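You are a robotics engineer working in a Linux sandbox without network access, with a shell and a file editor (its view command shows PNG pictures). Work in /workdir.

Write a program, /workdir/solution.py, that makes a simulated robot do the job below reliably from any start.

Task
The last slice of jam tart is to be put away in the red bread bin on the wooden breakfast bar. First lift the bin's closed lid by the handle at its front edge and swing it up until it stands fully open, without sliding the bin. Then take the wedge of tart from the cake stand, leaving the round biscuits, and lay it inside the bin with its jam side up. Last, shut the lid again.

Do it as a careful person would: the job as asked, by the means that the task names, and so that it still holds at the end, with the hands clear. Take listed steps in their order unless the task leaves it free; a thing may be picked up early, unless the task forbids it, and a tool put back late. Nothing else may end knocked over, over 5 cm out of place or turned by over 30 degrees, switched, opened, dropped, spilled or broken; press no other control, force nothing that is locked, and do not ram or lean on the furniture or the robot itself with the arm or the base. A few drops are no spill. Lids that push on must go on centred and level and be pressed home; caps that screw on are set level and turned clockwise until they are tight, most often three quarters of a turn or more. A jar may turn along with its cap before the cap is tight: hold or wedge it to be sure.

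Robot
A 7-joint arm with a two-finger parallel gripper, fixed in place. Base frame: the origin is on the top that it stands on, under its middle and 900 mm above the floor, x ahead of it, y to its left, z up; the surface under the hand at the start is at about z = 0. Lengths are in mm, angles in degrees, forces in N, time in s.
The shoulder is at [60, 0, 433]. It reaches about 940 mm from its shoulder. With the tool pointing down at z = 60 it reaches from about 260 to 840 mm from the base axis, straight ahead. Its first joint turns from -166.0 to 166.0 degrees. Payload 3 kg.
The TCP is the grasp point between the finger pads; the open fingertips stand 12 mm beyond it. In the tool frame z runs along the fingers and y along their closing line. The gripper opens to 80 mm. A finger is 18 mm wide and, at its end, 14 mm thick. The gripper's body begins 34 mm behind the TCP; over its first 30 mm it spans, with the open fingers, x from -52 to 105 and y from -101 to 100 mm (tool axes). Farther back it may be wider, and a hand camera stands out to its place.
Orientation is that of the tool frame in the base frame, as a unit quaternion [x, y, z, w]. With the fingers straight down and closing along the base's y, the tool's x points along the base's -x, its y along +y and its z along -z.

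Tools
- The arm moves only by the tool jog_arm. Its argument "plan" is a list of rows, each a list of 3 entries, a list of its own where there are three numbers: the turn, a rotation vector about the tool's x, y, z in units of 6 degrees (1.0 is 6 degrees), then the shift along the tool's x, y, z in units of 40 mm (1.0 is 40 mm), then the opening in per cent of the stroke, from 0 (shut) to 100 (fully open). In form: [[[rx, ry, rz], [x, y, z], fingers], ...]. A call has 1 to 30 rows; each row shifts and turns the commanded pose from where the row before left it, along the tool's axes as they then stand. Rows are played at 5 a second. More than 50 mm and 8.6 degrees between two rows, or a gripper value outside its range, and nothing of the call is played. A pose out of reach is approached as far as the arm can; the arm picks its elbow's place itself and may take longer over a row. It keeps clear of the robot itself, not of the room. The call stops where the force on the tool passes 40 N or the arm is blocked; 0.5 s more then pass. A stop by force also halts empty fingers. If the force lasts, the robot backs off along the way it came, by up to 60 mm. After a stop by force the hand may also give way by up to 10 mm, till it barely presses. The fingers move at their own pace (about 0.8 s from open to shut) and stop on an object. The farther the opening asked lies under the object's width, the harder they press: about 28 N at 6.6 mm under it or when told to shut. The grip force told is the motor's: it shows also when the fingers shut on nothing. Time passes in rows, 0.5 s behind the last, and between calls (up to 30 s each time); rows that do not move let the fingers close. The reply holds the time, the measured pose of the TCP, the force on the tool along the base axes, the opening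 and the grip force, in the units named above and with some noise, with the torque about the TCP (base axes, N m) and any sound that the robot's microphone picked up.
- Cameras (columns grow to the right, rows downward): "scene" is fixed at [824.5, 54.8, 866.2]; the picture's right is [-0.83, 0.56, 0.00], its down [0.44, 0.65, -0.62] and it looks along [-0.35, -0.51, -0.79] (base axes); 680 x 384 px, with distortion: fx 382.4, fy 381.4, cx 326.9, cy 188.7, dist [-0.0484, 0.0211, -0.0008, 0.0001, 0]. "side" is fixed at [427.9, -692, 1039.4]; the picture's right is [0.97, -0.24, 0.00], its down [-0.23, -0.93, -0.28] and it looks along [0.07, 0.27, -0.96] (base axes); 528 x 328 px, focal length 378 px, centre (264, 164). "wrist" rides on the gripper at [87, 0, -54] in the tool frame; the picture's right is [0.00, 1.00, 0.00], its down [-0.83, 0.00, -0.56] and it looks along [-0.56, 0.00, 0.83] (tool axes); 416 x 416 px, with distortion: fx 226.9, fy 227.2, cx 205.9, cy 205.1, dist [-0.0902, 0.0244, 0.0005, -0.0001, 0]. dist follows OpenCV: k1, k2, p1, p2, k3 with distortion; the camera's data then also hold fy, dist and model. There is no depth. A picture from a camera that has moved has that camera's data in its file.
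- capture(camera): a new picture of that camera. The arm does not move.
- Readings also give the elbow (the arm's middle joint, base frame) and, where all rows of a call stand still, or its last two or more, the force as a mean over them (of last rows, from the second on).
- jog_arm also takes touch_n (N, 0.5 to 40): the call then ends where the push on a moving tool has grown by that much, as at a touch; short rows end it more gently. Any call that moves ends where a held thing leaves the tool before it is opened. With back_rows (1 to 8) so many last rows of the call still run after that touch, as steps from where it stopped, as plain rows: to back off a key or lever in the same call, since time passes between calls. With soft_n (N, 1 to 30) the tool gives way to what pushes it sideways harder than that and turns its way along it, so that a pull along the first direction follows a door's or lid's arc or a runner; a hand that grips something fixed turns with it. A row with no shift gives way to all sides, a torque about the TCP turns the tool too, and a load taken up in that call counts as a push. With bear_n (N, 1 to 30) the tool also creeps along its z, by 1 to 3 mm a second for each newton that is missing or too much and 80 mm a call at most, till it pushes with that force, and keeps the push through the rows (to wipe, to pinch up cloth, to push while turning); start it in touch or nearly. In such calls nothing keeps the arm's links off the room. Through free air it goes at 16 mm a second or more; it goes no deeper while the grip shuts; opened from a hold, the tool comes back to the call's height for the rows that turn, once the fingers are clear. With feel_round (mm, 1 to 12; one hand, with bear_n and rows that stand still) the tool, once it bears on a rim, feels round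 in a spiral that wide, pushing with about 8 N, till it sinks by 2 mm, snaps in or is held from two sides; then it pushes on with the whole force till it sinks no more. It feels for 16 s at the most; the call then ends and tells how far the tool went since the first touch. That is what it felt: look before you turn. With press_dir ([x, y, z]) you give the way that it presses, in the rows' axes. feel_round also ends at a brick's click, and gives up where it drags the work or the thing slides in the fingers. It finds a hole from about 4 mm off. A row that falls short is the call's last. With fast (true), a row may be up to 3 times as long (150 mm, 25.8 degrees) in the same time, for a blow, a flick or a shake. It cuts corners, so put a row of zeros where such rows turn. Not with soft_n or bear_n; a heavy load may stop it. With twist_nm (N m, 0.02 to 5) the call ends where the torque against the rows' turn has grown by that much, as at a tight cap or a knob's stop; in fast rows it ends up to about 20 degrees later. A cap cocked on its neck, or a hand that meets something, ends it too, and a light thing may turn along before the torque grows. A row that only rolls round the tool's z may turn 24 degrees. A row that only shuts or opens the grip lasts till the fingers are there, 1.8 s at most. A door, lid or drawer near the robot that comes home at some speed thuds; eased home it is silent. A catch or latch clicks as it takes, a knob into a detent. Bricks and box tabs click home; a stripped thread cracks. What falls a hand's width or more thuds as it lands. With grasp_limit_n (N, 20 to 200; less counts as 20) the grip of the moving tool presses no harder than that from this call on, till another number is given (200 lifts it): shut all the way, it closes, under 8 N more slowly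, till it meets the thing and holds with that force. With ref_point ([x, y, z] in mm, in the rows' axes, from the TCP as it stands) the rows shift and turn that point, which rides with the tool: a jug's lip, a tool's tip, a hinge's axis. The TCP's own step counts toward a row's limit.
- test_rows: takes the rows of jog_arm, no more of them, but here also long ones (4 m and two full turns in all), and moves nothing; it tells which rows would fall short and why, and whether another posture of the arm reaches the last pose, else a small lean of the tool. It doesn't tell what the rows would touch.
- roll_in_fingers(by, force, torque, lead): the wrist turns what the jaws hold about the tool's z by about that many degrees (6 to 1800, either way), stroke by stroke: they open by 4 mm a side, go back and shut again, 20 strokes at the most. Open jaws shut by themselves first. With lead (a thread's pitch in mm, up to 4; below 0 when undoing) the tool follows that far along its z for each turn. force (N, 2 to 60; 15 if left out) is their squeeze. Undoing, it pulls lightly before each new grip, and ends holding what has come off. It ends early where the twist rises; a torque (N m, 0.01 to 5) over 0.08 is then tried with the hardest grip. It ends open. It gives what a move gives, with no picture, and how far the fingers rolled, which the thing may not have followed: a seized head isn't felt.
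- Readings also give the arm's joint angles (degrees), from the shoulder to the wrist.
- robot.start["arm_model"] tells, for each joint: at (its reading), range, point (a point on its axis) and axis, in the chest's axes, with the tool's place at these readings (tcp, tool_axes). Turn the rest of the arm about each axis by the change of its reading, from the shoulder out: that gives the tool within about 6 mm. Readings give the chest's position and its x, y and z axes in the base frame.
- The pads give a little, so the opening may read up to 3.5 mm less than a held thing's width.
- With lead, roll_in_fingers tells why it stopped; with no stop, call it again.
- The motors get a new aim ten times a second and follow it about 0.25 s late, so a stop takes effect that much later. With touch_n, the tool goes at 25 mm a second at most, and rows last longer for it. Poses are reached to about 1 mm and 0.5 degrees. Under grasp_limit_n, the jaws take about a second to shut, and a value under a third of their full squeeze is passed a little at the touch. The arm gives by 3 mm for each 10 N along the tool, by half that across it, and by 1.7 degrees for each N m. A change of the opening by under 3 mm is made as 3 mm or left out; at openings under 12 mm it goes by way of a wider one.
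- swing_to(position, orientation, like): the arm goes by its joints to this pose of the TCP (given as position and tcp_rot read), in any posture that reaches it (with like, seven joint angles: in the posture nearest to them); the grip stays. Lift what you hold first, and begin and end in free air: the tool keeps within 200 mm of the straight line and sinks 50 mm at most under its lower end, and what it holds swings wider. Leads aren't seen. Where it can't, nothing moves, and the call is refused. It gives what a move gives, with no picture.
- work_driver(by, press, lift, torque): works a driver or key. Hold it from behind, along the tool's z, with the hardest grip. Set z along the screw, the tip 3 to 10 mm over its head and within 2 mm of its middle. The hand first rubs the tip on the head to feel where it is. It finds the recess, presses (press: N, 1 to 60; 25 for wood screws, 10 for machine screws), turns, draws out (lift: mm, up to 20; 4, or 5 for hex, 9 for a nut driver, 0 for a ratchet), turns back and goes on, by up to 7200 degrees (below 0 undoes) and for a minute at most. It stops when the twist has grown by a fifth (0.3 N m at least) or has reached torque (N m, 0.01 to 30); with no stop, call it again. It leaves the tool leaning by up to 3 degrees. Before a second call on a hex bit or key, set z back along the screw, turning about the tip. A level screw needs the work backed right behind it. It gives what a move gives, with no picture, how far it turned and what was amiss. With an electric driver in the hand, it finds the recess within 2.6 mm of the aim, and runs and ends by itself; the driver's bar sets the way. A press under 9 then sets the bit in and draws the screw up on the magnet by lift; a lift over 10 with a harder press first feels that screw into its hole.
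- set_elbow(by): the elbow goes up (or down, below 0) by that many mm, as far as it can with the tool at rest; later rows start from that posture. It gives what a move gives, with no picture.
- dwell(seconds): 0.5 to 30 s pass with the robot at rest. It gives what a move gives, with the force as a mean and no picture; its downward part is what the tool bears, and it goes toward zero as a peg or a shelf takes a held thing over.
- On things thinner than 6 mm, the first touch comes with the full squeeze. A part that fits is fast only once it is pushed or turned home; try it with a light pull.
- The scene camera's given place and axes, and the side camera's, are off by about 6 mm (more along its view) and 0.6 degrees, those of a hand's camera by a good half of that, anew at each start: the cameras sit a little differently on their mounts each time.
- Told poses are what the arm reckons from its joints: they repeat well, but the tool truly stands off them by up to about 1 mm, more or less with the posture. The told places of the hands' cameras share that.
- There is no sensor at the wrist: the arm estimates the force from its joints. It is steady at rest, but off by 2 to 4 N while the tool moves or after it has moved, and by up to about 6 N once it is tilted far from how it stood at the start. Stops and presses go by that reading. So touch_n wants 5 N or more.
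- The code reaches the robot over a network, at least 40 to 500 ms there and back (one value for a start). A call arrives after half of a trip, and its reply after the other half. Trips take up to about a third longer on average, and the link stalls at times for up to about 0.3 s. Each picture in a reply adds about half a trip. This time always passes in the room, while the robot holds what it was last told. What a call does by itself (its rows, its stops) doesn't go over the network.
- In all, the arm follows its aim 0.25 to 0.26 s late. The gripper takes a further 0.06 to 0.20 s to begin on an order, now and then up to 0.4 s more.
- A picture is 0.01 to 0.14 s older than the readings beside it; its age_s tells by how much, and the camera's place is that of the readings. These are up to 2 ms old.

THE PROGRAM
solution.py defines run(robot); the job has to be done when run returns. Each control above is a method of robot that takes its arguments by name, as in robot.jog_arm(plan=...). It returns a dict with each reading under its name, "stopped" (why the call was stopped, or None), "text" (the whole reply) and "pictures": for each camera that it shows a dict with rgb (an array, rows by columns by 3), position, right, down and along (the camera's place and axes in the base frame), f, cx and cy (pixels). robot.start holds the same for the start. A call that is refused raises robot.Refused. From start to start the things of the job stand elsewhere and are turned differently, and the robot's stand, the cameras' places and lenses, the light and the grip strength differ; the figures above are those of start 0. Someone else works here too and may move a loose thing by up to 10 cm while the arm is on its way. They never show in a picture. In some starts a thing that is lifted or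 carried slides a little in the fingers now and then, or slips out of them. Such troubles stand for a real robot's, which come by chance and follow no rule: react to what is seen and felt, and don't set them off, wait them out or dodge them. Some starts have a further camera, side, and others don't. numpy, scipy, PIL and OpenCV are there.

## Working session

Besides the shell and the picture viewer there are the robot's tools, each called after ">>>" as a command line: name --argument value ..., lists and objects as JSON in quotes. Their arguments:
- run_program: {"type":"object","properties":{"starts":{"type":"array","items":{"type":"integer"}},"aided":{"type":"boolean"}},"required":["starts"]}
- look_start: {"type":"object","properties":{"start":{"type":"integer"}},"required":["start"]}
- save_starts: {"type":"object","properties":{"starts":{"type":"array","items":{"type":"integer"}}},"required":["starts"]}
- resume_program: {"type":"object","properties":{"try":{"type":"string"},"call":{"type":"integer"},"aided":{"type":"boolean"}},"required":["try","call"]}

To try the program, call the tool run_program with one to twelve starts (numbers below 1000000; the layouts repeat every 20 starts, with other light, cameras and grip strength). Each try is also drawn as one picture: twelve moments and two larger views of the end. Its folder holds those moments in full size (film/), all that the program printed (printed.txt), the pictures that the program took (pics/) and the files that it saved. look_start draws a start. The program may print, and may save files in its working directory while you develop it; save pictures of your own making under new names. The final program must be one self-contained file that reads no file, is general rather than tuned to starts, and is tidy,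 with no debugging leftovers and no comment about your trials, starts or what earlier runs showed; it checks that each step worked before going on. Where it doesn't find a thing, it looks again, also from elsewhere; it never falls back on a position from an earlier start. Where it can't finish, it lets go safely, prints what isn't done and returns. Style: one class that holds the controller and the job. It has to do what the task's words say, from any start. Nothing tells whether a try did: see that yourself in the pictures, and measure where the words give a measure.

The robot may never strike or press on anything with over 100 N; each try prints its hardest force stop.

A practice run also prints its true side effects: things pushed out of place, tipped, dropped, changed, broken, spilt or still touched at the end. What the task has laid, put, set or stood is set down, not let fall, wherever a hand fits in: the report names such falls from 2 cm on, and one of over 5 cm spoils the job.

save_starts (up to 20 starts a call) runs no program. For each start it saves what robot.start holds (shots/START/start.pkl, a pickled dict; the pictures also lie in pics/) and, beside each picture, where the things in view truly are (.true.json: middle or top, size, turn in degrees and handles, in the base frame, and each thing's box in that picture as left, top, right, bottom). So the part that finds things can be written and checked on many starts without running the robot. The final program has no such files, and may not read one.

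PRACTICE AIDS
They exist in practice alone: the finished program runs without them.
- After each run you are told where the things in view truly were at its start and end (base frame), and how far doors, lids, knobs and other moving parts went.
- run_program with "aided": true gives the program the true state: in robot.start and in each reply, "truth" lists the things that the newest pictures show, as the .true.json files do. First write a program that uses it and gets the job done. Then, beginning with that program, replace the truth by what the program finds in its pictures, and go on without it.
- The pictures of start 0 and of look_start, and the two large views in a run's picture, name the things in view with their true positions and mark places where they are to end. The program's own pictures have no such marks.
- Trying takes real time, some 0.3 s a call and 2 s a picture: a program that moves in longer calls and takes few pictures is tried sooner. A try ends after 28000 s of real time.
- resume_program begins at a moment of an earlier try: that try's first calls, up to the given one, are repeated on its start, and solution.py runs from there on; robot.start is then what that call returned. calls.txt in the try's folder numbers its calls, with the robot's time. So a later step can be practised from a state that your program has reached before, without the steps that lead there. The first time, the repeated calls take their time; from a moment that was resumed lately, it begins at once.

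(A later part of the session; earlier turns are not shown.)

```bash
cd /workdir; cat src/e_job.py
```

```text
    # ------------------------------------------------------------ the lid

    def grasp_handle(self, hold):
        """Goes in from the stand-off, aiming anew by each picture, and shuts the fingers on the handle."""
        planned = self.bin @ handle_grip(hold, self.lid)
        self.opening = HANDLE_OPENING
        for back in (55, 0):
            if not self.see_bin(self.look()):
                return False
            grip = self.bin @ handle_grip(hold, self.lid)
            if apart(grip, planned)[0] > 25:
                return False
            if not (self.glide([backed(grip, back)]) if back else self.feel([grip], 5, 12)):
                return False
        self.wait(0.5)
        self.fingers(0)
        self.wait(0.5)
        return self.has_handle()

    def has_handle(self):
        return 5 < self.gap < 13 and self.squeeze > 8

    def note_lid(self, hold):
        """Takes the lid's angle from where the fingers hold its handle."""
        x, _, z = local(self.bin, apply(self.tool, local(handle_grip(hold, 0), handle_point(0, hold[-1]))))
        self.lid = float(np.clip(np.degrees(np.arctan2(z - HINGE_Z, x)) - HANDLE_ANGLE, 0, LID_OPEN))

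    def swing_lid(self, hold, end):
        """Leads the held lid round its hinge, slowly at the last, and eases it against its stop."""
        def grips(angles):
            return [self.bin @ handle_grip(hold, angle) for angle in angles]

        way = np.sign(end - self.lid)
        for short, slow in ((50, False), (30, False), (10, False), (2, True)):
            if way * (end - self.lid) > short + 1:
                goals = grips(np.linspace(self.lid, end - way * short, 9)[1:])
                arrived = self.feel(goals, 2.5, 10, held=True) if slow else self.glide(goals, held=True)
                self.note_lid(hold)
                if not arrived or not self.has_handle():
                    return
        for _ in range(4):
            before = self.tool
            self.glide(grips([end + 1.5 * way]), step=0.6, held=True, touch_n=6)
            self.note_lid(hold)
            if apart(self.tool, before)[0] < 1 or not self.has_handle():
                return

    def move_lid(self, end):
        """Takes the lid by its handle to the angle `end`. False if it doesn't get there."""
        for _ in range(3):
            hold = self.take_up(self.lid_options(self.lid, end))
            if hold is not None:
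                stand_off = self.tool
                try:
                    if self.grasp_handle(hold):
                        self.swing_lid(hold, end)
                        stand_off = backed(self.tool, 90)
                finally:
                    self.fingers(HANDLE_OPENING)
                    self.glide(between(self.tool, stand_off, 4)[:1], step=8)
                    self.glide([stand_off])
            if hold is None or not self.see_bin(self.look()):
                self.study_bin()
            if self.lid_is(end, 1.5):
                return True
            if end == 0 and self.lid_is(5, 4):
                break
        return False

    # ------------------------------------------------------------ the tart

    def reach_tart(self, grip):
        """Lowers the open fingers round the tart, aiming anew by each picture. False if it isn't there."""
        planned = self.tart
        for height in (50, 23, 0):
            if not self.see_tart(self.look()) or np.any(np.greater(apart(self.tart, planned), (15, 12))):
                return False
            goal = shifted(self.tart @ grip, height * UP)
            if not (self.glide([goal], step=12) if height else self.feel([goal], 3, 8)):
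                return False
        match = self.tart_match(self.look(), self.tart)
        return match.sum() > 0.65 * len(match)

    def pinch_tart(self, opening):
        """Shuts the fingers to the opening, or a little more if they barely press, and lets them settle.
        False if nothing is held."""
        for deeper in (0, 1, 2):
            self.fingers(opening - deeper)
            forces = []
            while len(forces) < 6 or (max(forces[-4:]) > 3.5 and len(forces) < 16):
                self.wait(0.5)
                forces.append(self.squeeze)
            if np.mean(forces[-4:]) > 0.7:
                return True
            self.fingers(self.opening + 3.3)
        return False

    def has_tart(self):
        """Whether the fingers still press on it. The grip is so light that one low reading tells nothing."""
        for _ in range(4):
            if self.squeeze > 0.35:
                return True
            self.wait(0.5)
        return False

    def move_held(self, goals, step, **how):
        """Carries the tart through the poses, going on after a light touch or a false alarm of its loss.
        False if it is lost or the hand gets no farther."""
        for _ in range(4):
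            arrived = self.glide(goals, step=step, spin=3, **how)
            mild = any(words in (self.stopped or "") for words in ("held thing", "as was asked"))
            if not self.has_tart():
                return False
            if arrived or not mild:
                return arrived
            goals = self.remaining(goals)
        return False

    def carry_tart(self, path):
        """Lifts the tart, carries it along the path and sets it down. If it hangs badly at first or the way
        is barred, it is put back. Returns by how many degrees it tipped."""
        taken = np.linalg.inv(path[0]) @ self.tart
        tip, sag = 0, 0.0
        for first, last, step in ((1, 2, 4), (2, 7, 12), (7, 11, 12), (11, 16, 12)):
            going = self.move_held([shifted(goal, min(sag, 15) * UP) for goal in path[first:last]], step)
            self.tart = upright(self.tool @ taken, self.support(self.tool[:3, 3]))
            if going:
                tip, sag = self.see_held(taken)
            if not going or (first == 1 and sag > 10):
                if self.has_tart():
                    self.move_held(self.remaining(path[::-1]), 4, touch_n=8)
                return tip
        self.move_held(path[-1:], 2.5, touch_n=8)
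        return tip

    def put_tart(self):
        """Takes the tart from where it lies and lays it in the bin."""
        pinch, squash = BALANCE, SQUASH
        self.find_tart()
        for _ in range(8):
            self.ground = min(BAR_Z, self.tart[2, 3])
            choice = self.take_up(self.carry_options(self.tart, pinch), hollow=True)
            if choice is not None:
                grip, route = choice
                wide = self.opening = tart_width(pinch) + 7
                path = None
                try:
                    if self.reach_tart(grip):
                        taken = np.linalg.inv(self.tart) @ self.tool
                        if self.pinch_tart(tart_width(pinch + taken[0, 3] - grip[0, 3]) - squash):
                            path = self.carry_path(self.tart, taken, route)
                            tip = self.carry_tart(path)
                            pinch = np.clip(pinch + np.clip(tip / 6, -3, 3), BALANCE - 5, BALANCE + 5)
                            squash = min(squash + 0.4, SQUASH + 0.8)
                finally:
                    self.fingers(wide + 1)
                if path is not None and apart(self.tool, path[-1])[0] < 20:
                    self.glide(self.way_out(path), step=12)
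                else:
                    self.glide([shifted(self.tool, 30 * UP)], step=10)
            self.find_tart()
            if self.tart_is_inside():
                return
        raise RuntimeError("the tart could not be carried over")

    # ------------------------------------------------------------ the whole job

    def run(self):
        steps = ["open the lid", "lay the tart in the bin", "shut the lid"]
        done = 0
        try:
            self.survey(with_stand=True)
            self.study_bin()
            for _ in range(2):
                done = 0
                if not self.move_lid(LID_OPEN):
                    raise RuntimeError("the lid does not stand fully open")
                done = 1
                self.put_tart()
                done = 2
                shut = self.move_lid(0.0)
                self.tart = None
                view = self.study_bin()
                if shut and self.lid_is(0, 1.5) and not self.see_tart(view):
                    print("Done: the tart lies in the bin and the lid is shut.")
                    return
            raise RuntimeError("the lid is not shut over the tart")
        except (RuntimeError, self.robot.Refused) as trouble:
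            print(f"Not done: {', '.join(steps[done:])} ({trouble}).")
```

```bash
cd /workdir; cat src/c_plan.py src/d_look.py
```

```text
    # ------------------------------------------------------------ planning

    def room(self, points, hollow):
        """Distance from each point to the nearest thing. Unknown things are under CLUTTER_Z or over LAMP_Z."""
        rooms = [robot_distance(points, self.chain), LAMP_Z - points[..., 2]]
        if self.bin is None:
            rooms.append(points[..., 2] - CLUTTER_Z)
        else:
            at_bin = local(self.bin, points)
            rooms += [bin_distance(at_bin, hollow),
                      points[..., 2] - np.interp(at_bin[..., 0], (340, 560), (self.ground, CLUTTER_Z))]
            if self.stand is not None:
                beyond = np.abs(at_bin[..., 1]) - abs(local(self.bin, self.stand)[1]) - STAND_RADIUS
                rooms.append(points[..., 2] - np.interp(beyond, (0, 80), (self.ground, BAR_CLUTTER_Z)))
        if self.stand is not None:
            rooms.append(stand_distance(points, self.stand, STAND_Z + 22))
        return np.min(rooms, axis=0)

    def hand_room(self, tools, hollow):
        return (self.room(carried(tools, HAND_BALLS[:, :3]), hollow) - HAND_BALLS[:, 3]).min(-1)

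    def posture_cost(self, q, hollow):
        """Cost of each posture for the arm's nearness to things, to itself and to its joints' stops."""
        tool, points, _, links = forward(self.chain, q)
        centres, radii = arm_balls(self.chain, links)
        room = (self.room(centres, hollow) - radii).min(-1)
        to_upper_arm = rod_distance(carried(tool, HAND_BALLS[:, :3]), points[:, :1], points[:, 2:3]).min(-1) - 80
        low, high = np.degrees(self.chain["limits"])
        low[3], high[5] = 28.0, 140.0       # short of the stretched elbow and of the folded wrist
        play = np.minimum(np.degrees(q) - low, high - np.degrees(q)).min(-1)
        return shortfall(np.minimum(room, to_upper_arm), 35.0) + shortfall(play, 20.0)

    def seeds(self, goals):
        """Postures to start the search for each goal from: the present one and five swings of the elbow."""
        wrist = goals[:, :3, 3] - 207 * goals[:, :3, 2] - self.chain["points"][0]
        bearing = np.arctan2(wrist[:, 1], wrist[:, 0])
        seeds = [np.tile(self.q, (len(goals), 1))]
        for swing in (0, -35, 35, -75, 75):
            q = np.tile(np.radians([swing, 20, -swing, 110, 0, 50, 0]), (len(goals), 1))
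            q[:, 0] += bearing
            roll = forward(self.chain, q)[0][:, :3, :3].transpose(0, 2, 1) @ goals[:, :3, :3]
            roll = np.arctan2(roll[:, 1, 0] - roll[:, 0, 1], roll[:, 0, 0] + roll[:, 1, 1])
            middle = self.chain["limits"][:, 6].mean()
            q[:, 6] = middle + np.radians(wrap(np.degrees(roll - middle)))
            seeds.append(np.clip(q, *self.chain["limits"]))
        return np.stack(seeds, 1)

    def rank(self, options, hollow=False, from_here=False):
        """Sorts options, each (choice, cost, tool path), by how well the arm can follow their paths.
        Returns the feasible ones as (choice, postures along the path), best first."""
        if not options:
            return []
        paths = np.array([option[2] for option in options])
        cost = np.array([option[1] for option in options]) + shortfall(self.hand_room(paths, hollow).min(-1), 14.0)
        which = np.argsort(cost)[:400]
        seeds = self.seeds(paths[which, 0])[:, :1 if from_here else None]
        which = np.repeat(which, seeds.shape[1])
        q, miss = inverse(self.chain, seeds.reshape(-1, 7), paths[which, 0], 20)
        cost = cost[which] + 0.25 * np.abs(q - self.q).sum(-1) + 1000 * (miss > 1)
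        postures, worst = q[:, None], self.posture_cost(q, hollow)
        for step in range(1, paths.shape[1]):
            alive = cost + worst < 1000
            which, cost, worst, postures = which[alive], cost[alive], worst[alive], postures[alive]
            if not len(which):
                return []
            q, miss = inverse(self.chain, postures[:, -1], paths[which, step], 4)
            leap = np.clip(np.abs(q - postures[:, -1]).max(-1) - 0.45, 0, None)
            worst = np.maximum(worst, self.posture_cost(q, hollow) + 20 * leap + 1000 * (miss > 1.5))
            postures = np.concatenate([postures, q[:, None]], axis=1)
        cost += worst
        return [(options[which[i]][0], postures[i]) for i in np.argsort(cost) if cost[i] < 1000]

    def lid_options(self, start, end):
        """Ways to hold the handle while the lid goes from one angle to another."""
        options = []
        for hold in itertools.product((1, -1), (44, 49, 54), (48, 56, 68, 82), (0, -12, 12, -24, 24, -36, 36),
                                      (0, -25, 25)):
            _, slope_shut, slope_open, slant, along = hold
            arc = [self.bin @ handle_grip(hold, lid) for lid in np.linspace(start, end, 7)]
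            path = [backed(arc[0], 130), backed(arc[0], 60)] + arc + [backed(arc[-1], 45), backed(arc[-1], 90)]
            cost = (slant / 20) ** 2 + abs(along) / 50 + abs(slope_open - slope_shut) / 60
            options.append((hold, cost, path))
        return options

    def carry_path(self, tart, grip, route):
        """The tool's way with the tart from where it lies to the bin's floor. A route is: how far the
        tart is turned, how deep in the bin it is laid, and how far out and how high it passes the bin's side."""
        spin, depth, out, height = route
        start = local(self.bin, tart[:3, 3])
        lifted = start + 20 * UP
        mouth = np.array([min(out, depth + 50), 0, 56])
        if abs(start[1]) > BIN_INNER_HALF:
            side = np.sign(start[1]) * (BIN_HALF + 25)
            corners = [(out, side, height), (0.75 * out + 30, 0.25 * side, 1.35 * height - 90)]
        else:
            corners = np.linspace((*start[:2], max(lifted[2], 56)), mouth, 3)[:2]
        marks = np.array([start, lifted, *corners, mouth, (depth, 0, HINGE_Z + 14), (depth, 0, HINGE_Z)])
        counts = (1, 5, 4, 3, 2, 1)
        points = np.vstack([marks[:1]] + [np.linspace(a, b, n + 1)[1:] for a, b, n in zip(marks, marks[1:], counts)])
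        shares = np.clip((np.arange(len(points)) - 1) / 10, 0, 1)
        return [flat_pose(*point, yaw_of(tart) + share * spin) @ grip
                for point, share in zip(apply(self.bin, points), shares)]

    def carry_options(self, tart, pinch):
        """Ways to take the tart, pinched at that x, and to lay it in the bin."""
        grips = [(cost, tart_grip(flip, lean, pinch)) for cost, flip, lean in TART_GRIPS]
        options = []
        for heading, depth, (out, height) in itertools.product(
                (0, 30, -30, 60, -60, 120, -120, 150, -150, 180), (45, 65, 85, 105),
                ((245, 120), (195, 160), (145, 195))):
            route = (wrap(yaw_of(self.bin) + heading - yaw_of(tart)), depth, out, height)
            way = np.array(self.carry_path(tart, np.eye(4), route))
            body = carried(way[2:], TART_OUTLINE)
            at_bin = local(self.bin, body)
            room = min(bin_distance(at_bin, True).min(), LID_RADIUS - 15 - at_bin[-1, :, 0].max())
            if self.stand is not None:
                room = min(room, stand_distance(body, self.stand, STAND_Z + 8).min())
            cost = shortfall(room, 12.0) + abs(route[0]) / 150 + depth / 25 + height / 50
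            for grip_cost, grip in grips if cost < 1000 else ():
                path = list(way @ grip)
                path = [shifted(path[0], 90 * UP)] + path + self.way_out(path)
                options.append(((grip, route), cost + grip_cost, path))
        return options

    @staticmethod
    def way_out(path):
        """The open hand's way back from the end of a carry, over the tart."""
        return [shifted(path[-1], 20 * UP), shifted(path[-4], 10 * UP), shifted(path[-7], 15 * UP)]

    def view_options(self, target, distance, facing=None):
        """Poses from which the hand's camera sees the target above the fingers, best along `facing`."""
        options = []
        for yaw, tilt, reach in itertools.product(range(0, 360, 30), (-20, 0, 15, 30), (1.0, 0.85, 1.2)):
            axes = turn(UP, yaw) @ turn((0, -1, 0), tilt) @ np.diag([-1.0, 1, -1])
            sight = axes @ (-0.34, 0, 0.94)
            tool = pose(target - reach * distance * sight - axes @ self.camera[:3, 3], axes)
            cost = 5 * abs(reach - 1) + 4 * np.linalg.norm(sight - (-UP if facing is None else facing))
            options.append((tool, cost + shortfall(self.hand_room(tool, False), 80.0), [tool]))
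        return options

    def transit(self, goal, hollow):
        """Postures that lead to the goal posture, clear of everything, or None."""
        ends = np.array([self.q, goal])
        vias = [ends]
        for rise in (70, 150, 260):
            tools = forward(self.chain, vias[-1])[0]
            spoke = (tools[:, :3, 3] - self.chain["points"][0]) * (1, 1, 0)
            tools[:, :3, 3] += 0.25 * spoke * (480 / np.linalg.norm(spoke, axis=1, keepdims=True) - 1) * (rise > 70)
            tools[:, 2, 3] = forward(self.chain, ends)[0][:, 2, 3] + rise
            vias.append(inverse(self.chain, vias[-1], tools, 8)[0])
        best, best_cost = None, 1000.0
        for up, down in itertools.product(range(4), repeat=2):
            marks = [via[0] for via in vias[:up + 1]] + [via[1] for via in vias[down::-1]]
            q = np.vstack([np.linspace(a, b, 3 + int(np.abs(b - a).max() / 0.06)) for a, b in zip(marks, marks[1:])])
            tools = forward(self.chain, q)[0]
            tips = self.room(carried(tools, np.array([[0, -47.0, 3], [0, 47, 3]])), hollow).min(-1) - 12
            room = np.minimum(self.hand_room(tools, hollow), tips)
            off_ends = np.linalg.norm(tools[:, None, :3, 3] - tools[[0, -1], :3, 3], axis=-1).min(-1)
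            wanted = np.minimum(max(min(room[0], room[-1]), 1.0) + 0.3 * off_ends, 60.0)
            cost = (shortfall(room, wanted) + self.posture_cost(q, hollow))[1:-1].max() + 0.6 * (up + down)
            if cost < best_cost:
                best, best_cost = marks, cost
        return best

    # ------------------------------------------------------------ looking

    def look(self, camera="wrist"):
        """A new view. One from the hand is corrected for the camera's seat and has the fingers masked."""
        view = view_of(self.robot.capture(camera=camera)["pictures"][camera])
        if camera == "wrist":
            if len(self.pad_views) < 9 and self.squeeze < 0.5:
                self.calibrate(dict(lens=view["lens"], light=view["light"], gap=self.gap))
            view["hand"] = view["eye"] @ np.linalg.inv(self.camera)
            view["eye"] = view["eye"] @ self.mount
            mask_hand(view, np.linalg.inv(self.camera @ self.mount), self.gap)
        return view

    def calibrate(self, view):
        """Works out how the hand's camera sits on its mount from where the finger pads show."""
        seen, (points, directions) = np.linalg.inv(self.camera), pad_edges(view["gap"])
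        normals = across(view, seen, points, directions)[1]
        spots = pixels(view, apply(seen, points) - MOUNT_SHIFTS[:, None])
        soft = cv2.GaussianBlur(view["light"], (0, 0), 1.5)
        self.pad_scores += (sample(soft, spots + 3 * normals) - sample(soft, spots - 3 * normals)).mean(axis=1)
        self.pad_views.append(view)
        rough = pose(MOUNT_SHIFTS[self.pad_scores.argmax()])
        values, share = fit_edges(self.pad_views, "light", lambda view, _: pad_edges(view["gap"]),
                                  lambda values, _: np.linalg.inv(self.camera @ rough @ nudge(values)),
                                  np.array([6, 6, 6, 0.4, 0.4, 0.4]), (4, 2, 2))
        if share > 0.5:
            self.mount = rough @ nudge(values)

    def look_from_above(self, target, distance, facing=None):
        """Takes the open hand to where its camera sees the target. False if it can't get there."""
        if self.opening < 80:
            self.fingers(80)
        return self.take_up(self.view_options(target, distance, facing), hollow=self.lid_is(LID_OPEN, 5)) is not None

    def survey(self, with_stand):
        """Finds the bin roughly, and the stand if asked: with all cameras, from here and then from elsewhere."""
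        bin_found, stand_found = False, not with_stand
        for bearing in (None, 0, 50, -50, 100, -100):
            if bearing is not None and not self.look_from_above(turn(UP, bearing) @ (600, 0, STAND_Z), 520):
                continue
            views = [self.look(camera) for camera in self.cameras]
            if not bin_found:
                share, frame = max((spot_bin(view, self.lid) for view in views), key=lambda find: find[0])
                if share > 0.6:
                    self.bin, self.bin_views, bin_found = frame, [], True
            if not stand_found:
                share, middle = max((spot_stand(view, (150, 0), 950) for view in views), key=lambda find: find[0])
                if share > 0.25:
                    self.stand, stand_found = middle, True
            if bin_found and stand_found:
                return
        raise RuntimeError("the cake stand was not found" if bin_found else "the bread bin was not found")

    def see_bin(self, view):
        """Refines the bin's pose and the lid's angle by a view from the hand. False if it isn't as expected."""
        def fit(views, guess):
            return fit_model(views, "red", [view["model"] for view in views], 8, guess,
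                             (15, 15, 0.3, 0.03, 0.03, 4), (16, 8, 4, 2))

        view["model"] = bin_model(self.lid)
        frame, share = fit([view], self.bin)
        lid = lid_angle(view, frame, self.lid)
        if lid is None:
            return False
        if self.lid_is(lid, 3):
            lid = self.lid
        else:
            view["model"] = bin_model(lid)
            frame, share = fit([view], self.bin)
        if share < 0.5:
            return False
        unmoved = apart(frame, self.bin)[0] < 8
        self.bin_views = self.bin_views[-3:] * bool(unmoved) + [view]
        self.bin, self.lid = upright(fit(self.bin_views, frame)[0], 0), lid
        return True

    def study_bin(self):
        """Measures the bin and its lid from above, searching anew if need be. Returns the view."""
        for distance in (420, 500, 360):
            self.look_from_above(apply(self.bin, (70, 0, 130)), distance, -self.bin[:3, :3] @ (0.55, 0, 0.83))
            view = self.look()
            if self.see_bin(view):
                return view
            self.survey(with_stand=False)
        raise RuntimeError("the bread bin could not be measured")

    def lid_is(self, angle, within):
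        return abs(self.lid - angle) <= within

    def support(self, place):
        """The height of what lies under a place: the stand's plate, the bin's floor or the bar."""
        x, y, _ = local(self.bin, place)
        if np.linalg.norm(place[:2] - self.stand[:2]) < STAND_RADIUS - 10 and place[2] > STAND_Z - 30:
            return STAND_Z
        return HINGE_Z if BIN_BACK < x < LID_RADIUS and abs(y) < BIN_INNER_HALF else BAR_Z

    def see_tart(self, view):
        """Finds the tart, lying jam up, where it was or anywhere else in the view. False if it doesn't show."""
        def fit(guess):
            frame, share = fit_tart(view, guess, (8, 8, 0.5, 0.1, 0.1, 8))
            colours = tart_colours(view, frame, 3) if share > 0.5 else [()]
            if min(map(len, colours)) < 5 or np.median(colours[0]) < np.median(colours[1]) + 0.14:
                return 0.0, None, None
            return share, upright(frame, guess[2, 3]), np.mean([np.median(part) for part in colours])

        finds = [(0.0, None, None) if self.tart is None else fit(self.tart)]
        if finds[0][0] < 0.6:
            for guess in tart_guesses(view, STAND_Z, 260) + tart_guesses(view, BAR_Z, 260):
                spot = pixels(view, local(view["eye"], apply(guess, TART_TOP * UP)))
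                floor = max(self.support(on_level(view, spot, z + TART_TOP)) for z in (STAND_Z, HINGE_Z))
                for z in (floor, 0.0) if floor == BAR_Z else (floor,):
                    finds.append(fit(flat_pose(*on_level(view, spot, z + TART_TOP)[:2], z, yaw_of(guess))))
        share, frame, level = max(finds, key=lambda find: find[0])
        if share:
            self.tart, self.crust_level = frame, level
        return share > 0

    def find_tart(self):
        """Looks for the tart where it was last seen, then on the stand, in the bin and around them."""
        into_bin = -self.bin[:3, :3] @ (0.6, 0, 0.8)
        side = np.sign(local(self.bin, self.stand)[1])
        places = [(self.stand, None)] + [(apply(self.bin, place), into_bin) for place in (
            (90, 0, HINGE_Z), (230, side * 200, BAR_Z), (240, side * 420, BAR_Z), (200, -side * 150, BAR_Z))]
        if self.tart is not None:
            places.insert(0, (self.tart[:3, 3], None if self.tart[2, 3] == STAND_Z else into_bin))
        for distance in (320, 230):
            for place, facing in places:
                if self.look_from_above(place, distance, facing):
                    view = self.look()
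                    share, middle = spot_stand(view, self.stand, 120)
                    if share > 0.4:
                        self.stand = middle
                    if self.see_tart(view):
                        return
        raise RuntimeError("the tart is nowhere to be seen with its jam side up")

    def tart_match(self, view, frame):
        """For the pixels that a tart at this pose would cover: whether they have its colours."""
        pastry, jam = tart_colours(view, frame, 6)
        return np.concatenate([pastry > self.crust_level, jam < self.crust_level])

    def see_held(self, taken):
        """How the tart, once at `taken` in the tool frame, hangs now: by how many degrees its crust has
        tipped down, and how far its lowest point has sunk."""
        view = self.look()
        level = view["hand"] @ taken
        pads = pose((BALANCE, 0, TART_TOP / 2))
        best = (-np.inf, 0, level)
        for tip, slide in itertools.product(range(-32, 33, 8), (0, 4, 8)):
            frame = shifted(level @ pads @ pose((0, 0, 0), turn((0, 1, 0), tip)) @ np.linalg.inv(pads), -slide * UP)
            score = np.where(self.tart_match(view, frame), 1, -2).sum() - 2 * abs(tip) - 4 * slide
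            if score > best[0]:
                best = (score, tip, frame)
        _, tip, frame = best
        return tip, level[2, 3] - apply(frame, TART_OUTLINE)[:, 2].min()

    def tart_is_inside(self):
        """Whether the tart lies on the bin's floor, clear of the lid's way."""
        x, y, _ = local(self.bin, apply(self.tart, TART_OUTLINE)).T
        return self.tart[2, 3] == HINGE_Z and x.max() < LID_RADIUS - 7 and np.abs(y).max() < BIN_INNER_HALF
```

```bash
cd /workdir; cat src/x_base.py src/x1.py src/z_dev.py src/y_run.py build.sh buildx.sh dev/summ.py dev/ed.py dev/v.py
```

```text
np.set_printoptions(precision=1, suppress=True, linewidth=200)
SK = flat_pose(0, 1.55, 0, -1.9)
class Ex(TartJob):
    truth = {}
    def note(self, reply):
        super().note(reply); self.clock = reply.get('clock', 0); self.reply = reply
        for t in reply.get('truth', []): self.truth[t['name']] = t
    def say(self, *a):
        with open('log.txt', 'a') as f: print(*a, file=f)
    def tart_true(self):
        t = self.truth['jam tart slice']; return flat_pose(*t['centre'][:2], t['foot_top_z'][0], t['yaw']) @ SK
    def refresh(self):
        for t in self.robot.capture(camera='wrist').get('truth', []): self.truth[t['name']] = t
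    def arrive(self, lean=0, pinch=13, flip=1):
        self.survey(with_stand=True); self.find_tart(); self.refresh()
        g = tart_grip(flip, lean, pinch); T = self.tart_true()
        self.take_up([(1, 0, [shifted(T @ g, 90 * UP), T @ g])])
        self.seat(lean, pinch, flip, (50, 25, 0))
    def seat(self, lean=0, pinch=13, flip=1, heights=(0,)):
        g = tart_grip(flip, lean, pinch); self.opening = tart_width(pinch) + 7
        for h in heights:
            self.refresh(); T = self.tart_true(); T[2, 3] = 100
            self.glide([shifted(T @ g, h * UP)], step=12)
        self.W = tart_width(pinch + local(T, self.tool[:3, 3])[0] - g[0, 3])
    def f(self): return f"{self.gap}/{self.squeeze}{'!' if self.stopped else ''}"
def run(robot):
    j = Ex(robot); j.arrive()
    r = robot.test_rows(plan=[[[0,0,0],[0,0,0],60]]); j.say(sorted(r), r['text'][:200])
    r = robot.capture(camera='wrist'); j.say(sorted(r), sorted(r['pictures']['wrist']))
    r = robot.jog_arm(plan=[[[0,0,0],[0,0,0],j.opening/0.8]]); j.say(r['text'])
    j.say('W', j.W)
    j.fingers(j.W - 3); out = [f'{j.clock}:' + j.f()]
    for i in range(40):
        j.note(robot.jog_arm(plan=[[[0,0,0],[0,0,0.005*(-1)**i],j.opening/0.8]])); out.append(j.f())
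    j.say(*out, j.clock)
    j.fingers(j.W + 7); j.glide([shifted(j.tool, 40 * UP)])


import pickle, time, traceback
np.set_printoptions(precision=1, suppress=True, linewidth=200)
SK = flat_pose(0, 1.55, 0, -1.9)
class Dev(TartJob):
    truth = {}
    shots = []
    clock = 0
    def note(self, reply):
        super().note(reply); self.text = reply.get('text', ''); self.clock = reply.get('clock', 0)
        for t in reply.get('truth', []): self.truth[t['name']] = t
        if self.stopped: self.say('   stop:', self.stopped[:50], 'F', self.force)
        if 'sound' in self.text.lower() or 'heard' in self.text.lower(): self.say('   text:', self.text[-160:])
    def say(self, *a):
        with open('log.txt', 'a') as f: print(f'{self.clock:.0f}', *a, file=f)
    def look(self, camera='wrist'):
        cap = self.robot.capture; keep = {}
        r = cap(camera=camera)
        for t in r.get('truth', []): self.truth[t['name']] = t
        class R:
            def capture(s, camera): return r
        robot, self.robot = self.robot, R()
        try: view = super().look(camera)
        finally: self.robot = robot
        self.shots.append(dict(what=camera, by=traceback.extract_stack()[-2].name, pic=r['pictures'][camera], tool=self.tool, gap=self.gap, squeeze=self.squeeze, camera=self.camera, mount=self.mount, bin=self.bin, tart=self.tart, lid=self.lid, stand=self.stand, clock=self.clock,
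                               truth={k: v for k, v in self.truth.items() if k.startswith(('bread', 'jam', 'cake'))}))
        return view
    def tb(self):
        if 'bread bin' not in self.truth: return None
        piv = self.truth['bread bin lid']['pivot']; return flat_pose(piv[0], piv[1], 0, self.truth['bread bin']['yaw'] - 90)
    def tt(self):
        t = self.truth.get('jam tart slice'); return t and flat_pose(*t['centre'][:2], t['foot_top_z'][0], t['yaw']) @ SK
    def err(self, F, T):
        if T is None or F is None: return ''
        d = np.linalg.inv(T) @ F; return np.array([*d[:3, 3], yaw_of(d)])
    def see_bin(self, view):
        old = self.bin; ok = super().see_bin(view)
        self.say(f'#{len(self.shots)-1} bin', ok, 'lid', round(self.lid, 1), 'd', self.err(self.bin, old)[[0, 1, 3]], 'err', self.err(self.bin, self.tb()), self.truth.get('bread bin lid', {}).get('now', '')); return ok
    def see_tart(self, view):
        old = self.tart; ok = super().see_tart(view)
        self.say(f'#{len(self.shots)-1} tart', ok, *(('sh', round(fit_tart(view, self.tart, (2, 2, .5, .1, .1, 2))[1], 2), 'd', self.err(self.tart, old), 'err', self.err(self.tart, self.tt())) if ok else ())); return ok
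    def see_held(self, taken):
        tip, sag = super().see_held(taken); t = self.truth.get('jam tart slice', {})
        self.say(f'#{len(self.shots)-1} held', tip, round(sag, 1), f'{self.gap}/{self.squeeze}', 'tilt', t.get('tilt', ''), 'slid', self.err(self.tool @ taken, self.tt())); return tip, sag
    def has_tart(self):
        ok = super().has_tart()
        if not ok: self.say('LOST at', self.tool[:3, 3])
        return ok
    def reach_tart(self, grip):
        ok = super().reach_tart(grip); self.say('reach', ok, *([round(self.last_match, 2)] if self.shots[-1]['tool'][2, 3] < self.tart[2, 3] + 25 else [])); return ok
    last_match = 0
    def tart_match(self, view, frame):
        m = super().tart_match(view, frame); self.last_match = m.mean() if len(m) else 0; return m
    def take_up(self, options, hollow=False):
        c = super().take_up(options, hollow)
        if c is None: self.say('NO OPTION', traceback.extract_stack()[-2].name)
        elif isinstance(c, tuple) and len(c) == 5: self.say('hold', c)
        elif isinstance(c, tuple): self.say('grip', -np.sign(c[0][0, 0]), round(np.degrees(np.arcsin(c[0][0, 2]))), np.round(c[1]))
        return c
    def note_lid(self, hold):
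        super().note_lid(hold); self.say(' lid', round(self.lid, 1), 'F', self.force, f'{self.gap}/{self.squeeze}')
    def pinch_tart(self, width):
        self.trace = []; ok = super().pinch_tart(width)
        T = self.tt(); self.say('pinch', ok, 'W', round(width, 1), 'asked', round(self.opening, 1), 'hand', '' if T is None else local(T, self.tool[:3, 3]), ' '.join(self.trace)); self.trace = None; return ok
    trace = None
    def wait(self, seconds):
        super().wait(seconds)
        if self.trace is not None: self.trace.append(f'{self.gap}/{self.squeeze}')
    def fingers(self, opening):
        super().fingers(opening)
        if self.trace is not None: self.trace.append(f'[{opening:.1f}] {self.gap}/{self.squeeze}')
    def swing(self, goal):
        ok = super().swing(goal); d = np.degrees(self.q - goal)
        if not ok or abs(d).max() > 8: self.say('swing', ok, d, self.stopped)
        return ok
    def in_reach(self, goals):
        ok = super().in_reach(goals)
        if not ok: self.say('not in reach')
        return ok

def run(robot):
    job = Dev.__new__(Dev); job.__init__(robot)
    try: job.run()
    finally:
        job.say('mount', job.mount[:3, 3], Rotation.from_matrix(job.mount[:3, :3]).as_rotvec(degrees=True))
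        pickle.dump(job.shots, open('shots.pkl', 'wb'))


def run(robot):
    TartJob(robot).run()
#!/bin/sh
cd /workdir; cat src/a_head.py src/a2_see.py src/b_ctl.py src/c_plan.py src/d_look.py src/e_job.py src/${1:-y_run}.py > solution.py; python3 -c "import ast;ast.parse(open('solution.py').read())"; wc -l solution.py
#!/bin/sh
cd /workdir && cat src/a_head.py src/a2_see.py src/b_ctl.py src/c_plan.py src/d_look.py src/e_job.py src/x_base.py src/$1.py > solution.py
import sys,glob,re
for d in sorted(glob.glob(f'/workdir/runs/{sys.argv[1]}_*'),key=lambda d:int(d.split('start')[1])):
    L=open(d+'/log.txt').read().splitlines(); print('==',d.split('/')[-1],open(d+'/printed.txt').read().strip()[:100] if 'Done:' not in open(d+'/printed.txt').read() else '')
    import numpy as np
    F=[np.linalg.norm([float(x) for x in re.search(r'F \[(.*?)\]',l).group(1).split()]) for l in L if '  lid ' in l]
    print('  maxF',round(max(F or [0]),1),'bin#',sum(' bin True' in l for l in L),[re.search(r'err (\[.*?\])',l).group(1) for l in L if ' bin True' in l and 'err [' in l][2:3],*[l.split(' ',1)[1] for l in L if ' hold ' in l or ' grip ' in l])
    for l in L:
        t=l.split(' ',1)[1]; show=any(k in t for k in ('pinch','NO OPT','swing','not in','bin False','LOST','text:'))
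        if 'stop:' in t and 'changed' not in t and 'row 1: the held' not in t: show=True
        if 'tart False' in t and l is not L[-2]: show=True
        if 'tart True' in t:
            m=re.search(r' d \[(.*?)\]',t); sh=float(t.split('sh ')[1].split()[0])
            if sh<0.6 or (m and max(abs(float(x)) for x in m.group(1).split())>3.5): show=True
        if ' held ' in t and t[0]=='#':
            v=[float(x) for a in re.findall(r'\[(.*?)\]',t) for x in a.split()]+[float(x) for x in t.split()[2:4]]
            if max(map(abs,v))>3: show=True
        if t.startswith('reach') and not(t.startswith('reach True') and float(t.split()[2])>0.8): show=True
        if show: print('  ',l.split(' ')[0],t[:190])
def sub(f,a,b,new):
    s=open(f).read(); i=s.index(a); j=s.index(b,i) if b else len(s); open(f,'w').write(s[:i]+new+s[j:])
def rep(f,a,b):
    s=open(f).read(); assert s.count(a)==1,(f,a,s.count(a)); open(f,'w').write(s.replace(a,b))
import sys
sys.path.insert(0,'/workdir/dev')
from lib import *
run=sys.argv[1]; idx=[int(a) for a in sys.argv[2].split(',')]; k=float(sys.argv[3]) if len(sys.argv)>3 else 1
S=pickle.load(open(f'/workdir/runs/{run}/shots.pkl','rb'))
ims=[]
for i in idx:
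    im=bgr(S[i]['pic']); im=cv2.resize(im,None,fx=k,fy=k,interpolation=cv2.INTER_CUBIC)
    cv2.putText(im,f'#{i}',(4,16),0,0.6,(0,255,255),2); ims.append(im)
    t=S[i]['truth'].get('jam tart slice'); print(i,S[i]['by'],S[i]['clock'],t and {k:v for k,v in t.items() if k in('centre','size','yaw','foot_top_z','tilt')})
n=int(sys.argv[4]) if len(sys.argv)>4 else 3
while len(ims)%n: ims.append(ims[0]*0)
cv2.imwrite('/tmp/v.png',np.vstack([np.hstack(ims[i:i+n]) for i in range(0,len(ims),n)]))
```

```bash
cd /workdir; for r in 009_start0 010_start0 011_start0; do echo "== $r"; ls runs/$r; cat runs/$r/log.txt runs/$r/printed.txt 2>/dev/null | cut -c1-260 | head -50; done
```

```text
== 009_start0
calls.txt
film
film.png
pics
printed.txt
solution.py
47.9/0.0 47.9/0.1
45 39.2/10.3 | 44.7 44.7 45.0 45.1 44.7 38.7 44.7 45.0 45.1 | 45.0/0.5 45.0/1.3
41.8 42.1/3.4 | 41.7 41.7 41.4 41.7 41.4 41.4 41.7 41.4 41.7 | 41.8/2.7 41.8/2.9
38.6 40.0/5.1 | 39.8 39.8 39.8 39.8 39.8 39.8 39.8 39.8 39.8 | 40.0/5.2 40.0/5.2
35.4 37.1/8.5 | 36.8 36.5 36.5 36.8 36.8 36.5 36.8 36.8 36.8 | 37.1/8.6 37.1/9.0
51.8/0.1
46 46.1/0.1 46.1/0.0 | 50.0/0.0
45 41.0/15.1 45.4/1.1 | 48.6/0.1
44 44.3/1.1 43.9/1.0 | 48.2/0.1
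43 42.8/2.9 42.5/2.2 | 47.5/0.1
42 42.5/2.7 42.5/1.8 | 46.4/0.0
== 010_start0
calls.txt
film
film.png
pics
printed.txt
solution.py
limit 20 51.8/0.0
   46 46.1/0.1 | 45.8 46.2 45.8 45.8 45.2 45.5 45.5 | 46.1/0.0
   42.8 37.4/12.0! | 42.1 42.8 42.8 42.1 42.5 | 42.8/1.3
   39.6 38.2/1.8! | 39.4 40.1 39.5 40.1 39.8 | 40.0/1.7
limit 20 51.8/0.2
   45 45.0/0.0 | 44.7 44.4 44.4 44.4 44.7 44.3 44.7 | 45.0/0.0
   41.8 41.0/1.0! | 40.6 40.6 40.6 40.6 40.6 | 41.0/1.6
   38.6 39.2/3.2 | 39.0 39.4 39.4 39.4 39.4 | 38.9/2.9
limit 20 51.8/0.1
   44 45.0/0.1 | 44.3 44.3 44.3 44.4 44.3 44.3 44.3 | 45.0/0.0
   40.8 41.0/2.8 | 40.9 40.2 40.5 40.5 40.5 | 40.7/1.7
limit 20 51.8/0.0
   43 44.6/0.1 | 44.7 44.7 44.7 44.7 44.7 44.7 44.7 | 44.6/0.1
   39.8 40.7/2.5 | 40.5 40.5 40.2 40.2 40.5 | 40.3/1.8
limit 200 52.6/0.1
   46 46.4/0.1 | 46.2 45.8 46.2 45.8 45.8 46.2 45.8 | 46.4/0.1
   42.8 42.8/0.6 | 42.8 42.5 42.5 42.4 42.4 | 42.8/1.0
   39.6 40.0/2.9 | 39.5 39.5 39.5 39.5 39.5 | 39.6/2.3
limit 200 51.8/0.1
   45 44.6/0.0 | 44.7 44.7 44.7 44.7 44.7 44.3 44.7 | 44.6/0.0
   41.8 41.4/2.0! | 41.0 41.0 41.0 41.0 41.0 | 41.4/1.6
   38.6 38.9/9.7 | 37.2 34.5 37.9 38.7 39.3 | 38.9/2.1
limit 200 51.8/0.0
   44 43.9/0.1 | 43.9 43.6 43.5 43.6 43.9 43.9 43.9 | 43.9/0.2
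   40.8 35.3/11.1! | 40.6 40.6 41.0 40.6 40.9 | 41.0/1.3
limit 200 51.8/0.1
   43 42.8/0.2 | 42.8 42.8 42.8 42.8 42.8 42.8 42.8 | 42.8/0.0
   39.8 39.2/2.8! | 39.4 39.4 39.4 39.4 39.4 | 39.2/2.0
== 011_start0
calls.txt
film
film.png
pics
printed.txt
solution.py
0 38.9/2.2 38.9/7.3 39.6/2.1 38.9/1.6
0.8 39.2/2.3!4: 39.2/1.8 39.2/1.7 39.2/1.4
1.6 40.7/1.9 40.3/1.2 40.3/1.0 40.3/1.4
2.4 41.0/1.4 41.0/1.3 40.7/0.7 40.7/0.4
0 38.5/3.5 38.2/3.0 38.2/2.9 38.2/2.9
0.8 34.2/12.6!4: 40.0/2.0 40.0/1.4 40.0/1.2
1.6 40.3/1.6 40.3/1.2 40.3/1.5 40.3/1.4
2.4 40.3/1.7!4: 40.0/1.4 40.0/1.8 40.0/1.8
0 33.8/13.9!4: 39.2/2.2 39.2/1.0 39.2/2.2
0.8 39.6/2.2 39.2/1.4 39.2/1.8 39.2/1.7
1.6 40.7/1.7 40.3/0.7 40.7/0.9 40.3/1.0
2.4 41.0/1.8 41.0/0.3 41.0/1.1 41.0/1.1
```

```bash
cd /workdir; grep -h "pinch" runs/01[4-9]*/log.txt runs/020*/log.txt -H | sed 's/runs\///; s/\/log.txt//' | cut -c1-270
```

```text
018_start12:62 pinch True W 41.3 asked 38.5 hand [-0.8  0.1 14. ] [38.5] 38.6/1.2 38.3/1.6 38.3/1.3 38.3/0.5 38.3/1.1 38.3/0.9
018_start8:72 pinch True W 41.7 asked 38.9 hand [-0.4 -0.2 15.3] [38.9] 39.2/3.1 38.5/1.6 38.5/1.0 38.5/2.0 38.5/1.0 38.5/2.1
019_start0:63 pinch True W 41.9 asked 39.1 hand [ 0.3  0.1 14.9] [39.1] 39.6/1.9 39.2/1.0 39.2/1.4 39.2/1.7 39.2/1.3 39.2/1.7
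019_start1:68 pinch True W 41.4 asked 38.6 hand [-1.7 -1.1 14.9] [38.6] 38.5/2.3 38.3/0.5 38.3/1.4 38.3/1.3 38.3/0.5 38.3/0.5
019_start1:116 pinch True W 41.3 asked 38.5 hand [-1.3 -0.6 15.1] [38.5] 37.6/1.9 37.6/1.8 37.6/1.7 37.6/1.7 37.6/0.9 37.6/1.4
019_start10:74 pinch True W 41.2 asked 38.4 hand [-2.2  0.2 14.5] [38.4] 38.8/2.1 38.6/0.1 38.6/0.7 38.6/1.0 38.6/0.6 38.6/1.1
019_start2:69 pinch True W 41.7 asked 37.9 hand [-5.3  0.  16.7] [38.9] 39.3/0.7 38.9/0.4 38.9/0.5 38.9/1.1 38.9/0.4 38.9/0.3 [42.2] 41.8/0.0 [37.9] 38.6/1.4 38.2/0.2 38.2/1.1 38.2/1.0 38.2/0.9 38.2/0.9
019_start2:91 pinch True W 39.5 asked 36.7 hand [-8.4  0.1 16.3] [36.7] 32.0/9.6 37.1/0.8 37.1/0.3 37.1/0.3 37.1/0.7 37.1/1.1
019_start2:128 pinch True W 38.2 asked 35.4 hand [-5.7 -0.2 14.7] [35.4] 35.5/2.0 35.2/1.3 35.2/1.2 35.2/1.5 35.2/1.5 35.2/1.5
019_start2:160 pinch True W 39.7 asked 35.9 hand [-2.   0.2 15.3] [36.9] 37.1/6.4 37.2/0.8 37.4/1.3 37.4/0.5 37.4/0.9 37.4/0.7 [40.2] 40.5/0.1 [35.9] 32.1/11.8 36.0/14.3 36.6/1.7 36.6/2.2 36.6/1.9 36.6/2.1
019_start3:85 pinch True W 41.8 asked 38.0 hand [-0.1  0.2 15.9] [39.0] 39.1/0.2 39.2/0.6 39.1/0.7 39.1/0.3 39.1/0.5 39.1/0.7 [42.3] 42.1/0.0 [38.0] 38.4/1.4 38.4/0.9 38.4/1.0 38.4/0.6 38.4/0.7 38.4/0.9
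019_start4:69 pinch True W 41.8 asked 39.0 hand [ 1.  -0.2 14.9] [39.0] 39.3/1.7 38.9/0.6 38.9/0.5 38.9/1.0 38.9/1.2 38.9/1.3
019_start5:84 pinch True W 41.5 asked 37.7 hand [-0.8  1.2 15.1] [38.7] 32.2/12.3 38.7/0.5 38.7/0.7 38.7/0.4 38.7/0.0 38.7/1.1 [42.0] 41.7/0.1 [37.7] 38.0/1.3 38.0/0.9 38.0/1.2 38.0/1.3 38.0/1.1 38.0/1.0
019_start5:113 pinch True W 41.3 asked 38.5 hand [ 3.4  0.8 19.2] [38.5] 38.7/0.1 34.3/19.9 38.7/1.2 38.6/1.2 38.6/0.5 38.6/0.5
019_start7:71 pinch True W 41.9 asked 38.1 hand [-2.1  0.4 14. ] [39.1] 39.0/0.8 39.0/0.8 39.0/1.1 39.0/0.5 39.0/0.1 39.0/0.7 [42.4] 42.0/0.0 [38.1] 38.1/0.9 38.1/0.6 38.1/0.9 38.1/0.2 38.1/0.9 38.1/1.0
019_start7:99 pinch True W 41.1 asked 38.3 hand [ 6.2 -1.2 16.6] [38.3] 39.0/3.4 38.7/2.5 38.7/2.5 38.7/2.5 38.7/2.6 38.7/2.4
019_start7:126 pinch True W 41.3 asked 38.5 hand [ 5.9 -2.1 17.7] [38.5] 39.0/4.8 38.4/2.3 38.4/2.5 38.4/2.6 38.4/2.8 38.4/2.8
019_start7:153 pinch True W 41.4 asked 38.6 hand [ 5.8 -1.  16.5] [38.6] 39.3/3.3 39.0/2.3 39.0/2.4 39.0/1.9 39.0/2.3 39.0/1.5
019_start7:180 pinch True W 41.5 asked 38.7 hand [ 5.  -1.4 16.9] [38.7] 39.3/1.7 39.3/1.7 39.3/1.8 39.3/1.6 39.3/1.8 39.3/1.7
019_start7:206 pinch True W 41.8 asked 39.0 hand [ 4.2 -1.1 16.9] [39.0] 39.6/2.3 39.6/1.3 39.6/1.2 39.6/1.6 39.6/1.8 39.6/0.9
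019_start9:64 pinch True W 42.0 asked 39.2 hand [ 2.9 -0.6 15.8] [39.2] 39.6/1.7 39.4/1.2 39.4/0.2 39.4/1.6 39.4/0.9 39.4/0.4
019_start9:198 pinch True W 41.2 asked 38.4 hand [-0.1  2.2 15. ] [38.4] 38.2/6.5 38.9/1.6 38.4/1.1 38.4/1.2 38.4/0.7 38.4/0.5
020_start11:100 pinch True W 40.1 asked 40.1 hand [ 4.5 -0.5 15.7] [40.1] 41.1/2.1 40.7/1.6 40.7/1.4 40.7/1.2 40.7/1.5 40.7/1.4 40.7/1.0
020_start11:139 pinch True W 38.9 asked 38.9 hand [ 4.  -0.8 15.5] [38.9] 38.7/5.8 39.4/1.5 39.4/1.5 39.4/1.3 39.4/1.6 39.4/1.0 39.4/1.1
020_start18:74 pinch True W 39.3 asked 39.3 hand [ 2.7  0.2 14.1] [39.3] 40.1/1.5 39.5/1.6 39.5/1.3 39.5/0.6 39.5/1.1 39.5/1.3 39.5/1.2
020_start2:64 pinch True W 40.0 asked 40.0 hand [ 1.4  0.2 17.2] [40.0] 41.0/1.0 40.6/1.2 40.6/1.1 40.6/1.3 40.6/1.4 40.6/1.4 40.6/1.2
020_start3:77 pinch True W 39.7 asked 38.7 hand [ 5.4  0.5 16. ] [39.7] 38.8/17.9 39.8/3.3 40.2/0.8 39.9/0.1 40.0/0.8 40.0/0.4 40.0/0.5 [43.0] 43.0/0.1 [38.7] 37.5/1.6 37.4/1.3 37.4/1.5 37.4/1.7 37.4/1.2 37.4/1.4 37.4/1.6
020_start6:68 pinch True W 40.4 asked 40.4 hand [ 2.8 -0.5 14.3] [40.4] 40.0/1.5 39.8/1.6 39.8/0.7 39.8/1.3 39.8/1.4 39.8/1.3 39.8/0.5
020_start7:75 pinch True W 39.7 asked 39.7 hand [ 5.2  0.6 15.3] [39.7] 39.0/8.4 40.2/1.5 39.9/1.4 39.9/0.7 39.9/1.1 39.9/1.0 39.9/0.8
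```

```bash
cd /workdir; head -12 runs/021_start6/calls.txt; cat runs/021_start6/log.txt | cut -c1-700; python3 - <<'E'
import glob,re,numpy as np
for d in sorted(glob.glob('/workdir/runs/0*')):
    L=open(d+'/calls.txt').read().splitlines()
    t=[];n=[]
    for l in L:
        m=re.search(r'(\w+).*?([\d.]+) s',l)
        if m: t.append(float(re.findall(r'([\d.]+) s',l)[-1])); n.append(l)
    dt=[b-a for a,b,l in zip(t,t[1:],n[1:]) if 'capture' in l]
    print(d.split('/')[-1], np.round(min(dt),2) if dt else None, end=' | ')
E
```

```text
1 0.1 s capture
2 0.3 s capture
3 0.6 s capture
4 3.6 s swing_to
5 5.3 s swing_to
6 6.9 s swing_to
7 7.0 s capture
8 7.9 s capture
9 9.7 s swing_to
10 11.4 s swing_to
11 13.0 s swing_to
12 13.2 s test_rows
['every row is in reach', 'pictures', 'stopped', 'text', 'truth'] every row is in reach
['pictures', 'stopped', 'taken', 'text', 'truth'] ['age_s', 'along', 'cx', 'cy', 'dist', 'down', 'f', 'fy', 'model', 'position', 'rgb', 'right']
clock: 19.1
position: [290.7, -678.9, 113.0]
tcp_rot: [0.609, 0.793, 0.0, -0.001]
ft_force: [-0.5, -1.3, 0.1]
mean force: [-0.47, -1.17, 0.21]
moment: [0.18, -0.19, 0.18]
finger_gap: 49.1
finger_force: 0.1
joint angles: [-48.2, 61.0, -30.0, 79.9, 35.5, 48.7, -14.1]
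elbow: [237.1, -258.9, 523.9]
joints allow a turn about the tool's z of: [140.0, -230.0]
chest position: [-0.1, -0.0, 433.0]
chest axes: [[1.0, 0.0, 0.0], [0.0, 1.0, 0.0], [0.0, 0.0, 1.0]]
W 42.10195618883261
20.1:39.8/1.5 39.6/1.9 39.6/1.2 39.6/1.0 39.6/1.3 39.6/0.9 39.6/1.6 39.6/1.6 39.6/1.7 39.6/1.3 39.6/2.0 39.6/1.8 39.6/1.5 39.6/1.3 39.6/1.3 39.6/1.8 39.6/1.6 39.6/1.6 39.6/1.1 39.6/1.5 39.6/1.6 39.6/1.3 39.6/1.5 39.6/1.7 39.6/0.6 39.6/1.8 39.6/1.4 39.6/1.0 39.6/1.8 39.6/2.0 39.6/1.6 39.6/1.9 39.6/1.4 39.6/1.7 39.6/1.1 39.6/1.6 39.6/1.8 39.6/1.4 39.6/1.8 39.6/1.5 39.6/1.5 53.9
002_start0 0.1 | 003_start0 0.2 | 004_start0 0.2 | 005_start0 0.2 | 006_start0 0.2 | 007_start0 0.2 | 008_start0 0.1 | 009_start0 0.2 | 010_start0 0.1 | 011_start0 0.1 | 012_start11 0.4 | 012_start111 0.3 | 012_start31 0.3 | 012_start51 0.1 | 012_start71 0.2 | 012_start91 0.2 | 013_start71 0.1 | 014_start11 0.3 | 014_start3 0.1 | 015_start11 0.2 | 016_start12 0.1 | 016_start16 0.0 | 016_start18 0.0 | 016_start2 0.0 | 016_start6 0.1 | 016_start8 0.4 | 017_start11 None | 017_start111 None | 017_start51 None | 017_start71 None | 018_start12 0.1 | 018_start8 0.3 | 019_start0 0.1 | 019_start1 0.1 | 019_start10 0.3 | 019_start2 0.0 | 019_start3 0.1 | 019_start4 0.2 | 019_start5 0.1 | 019_start7 0.1 | 019_start9 0.1 | 020_start11 0.3 | 020_start18 0.0 | 020_start2 0.0 | 020_start3 0.1 | 020_start6 0.1 | 020_start7 0.1 | 021_start26 0.1 | 021_start6 0.1 | 
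```

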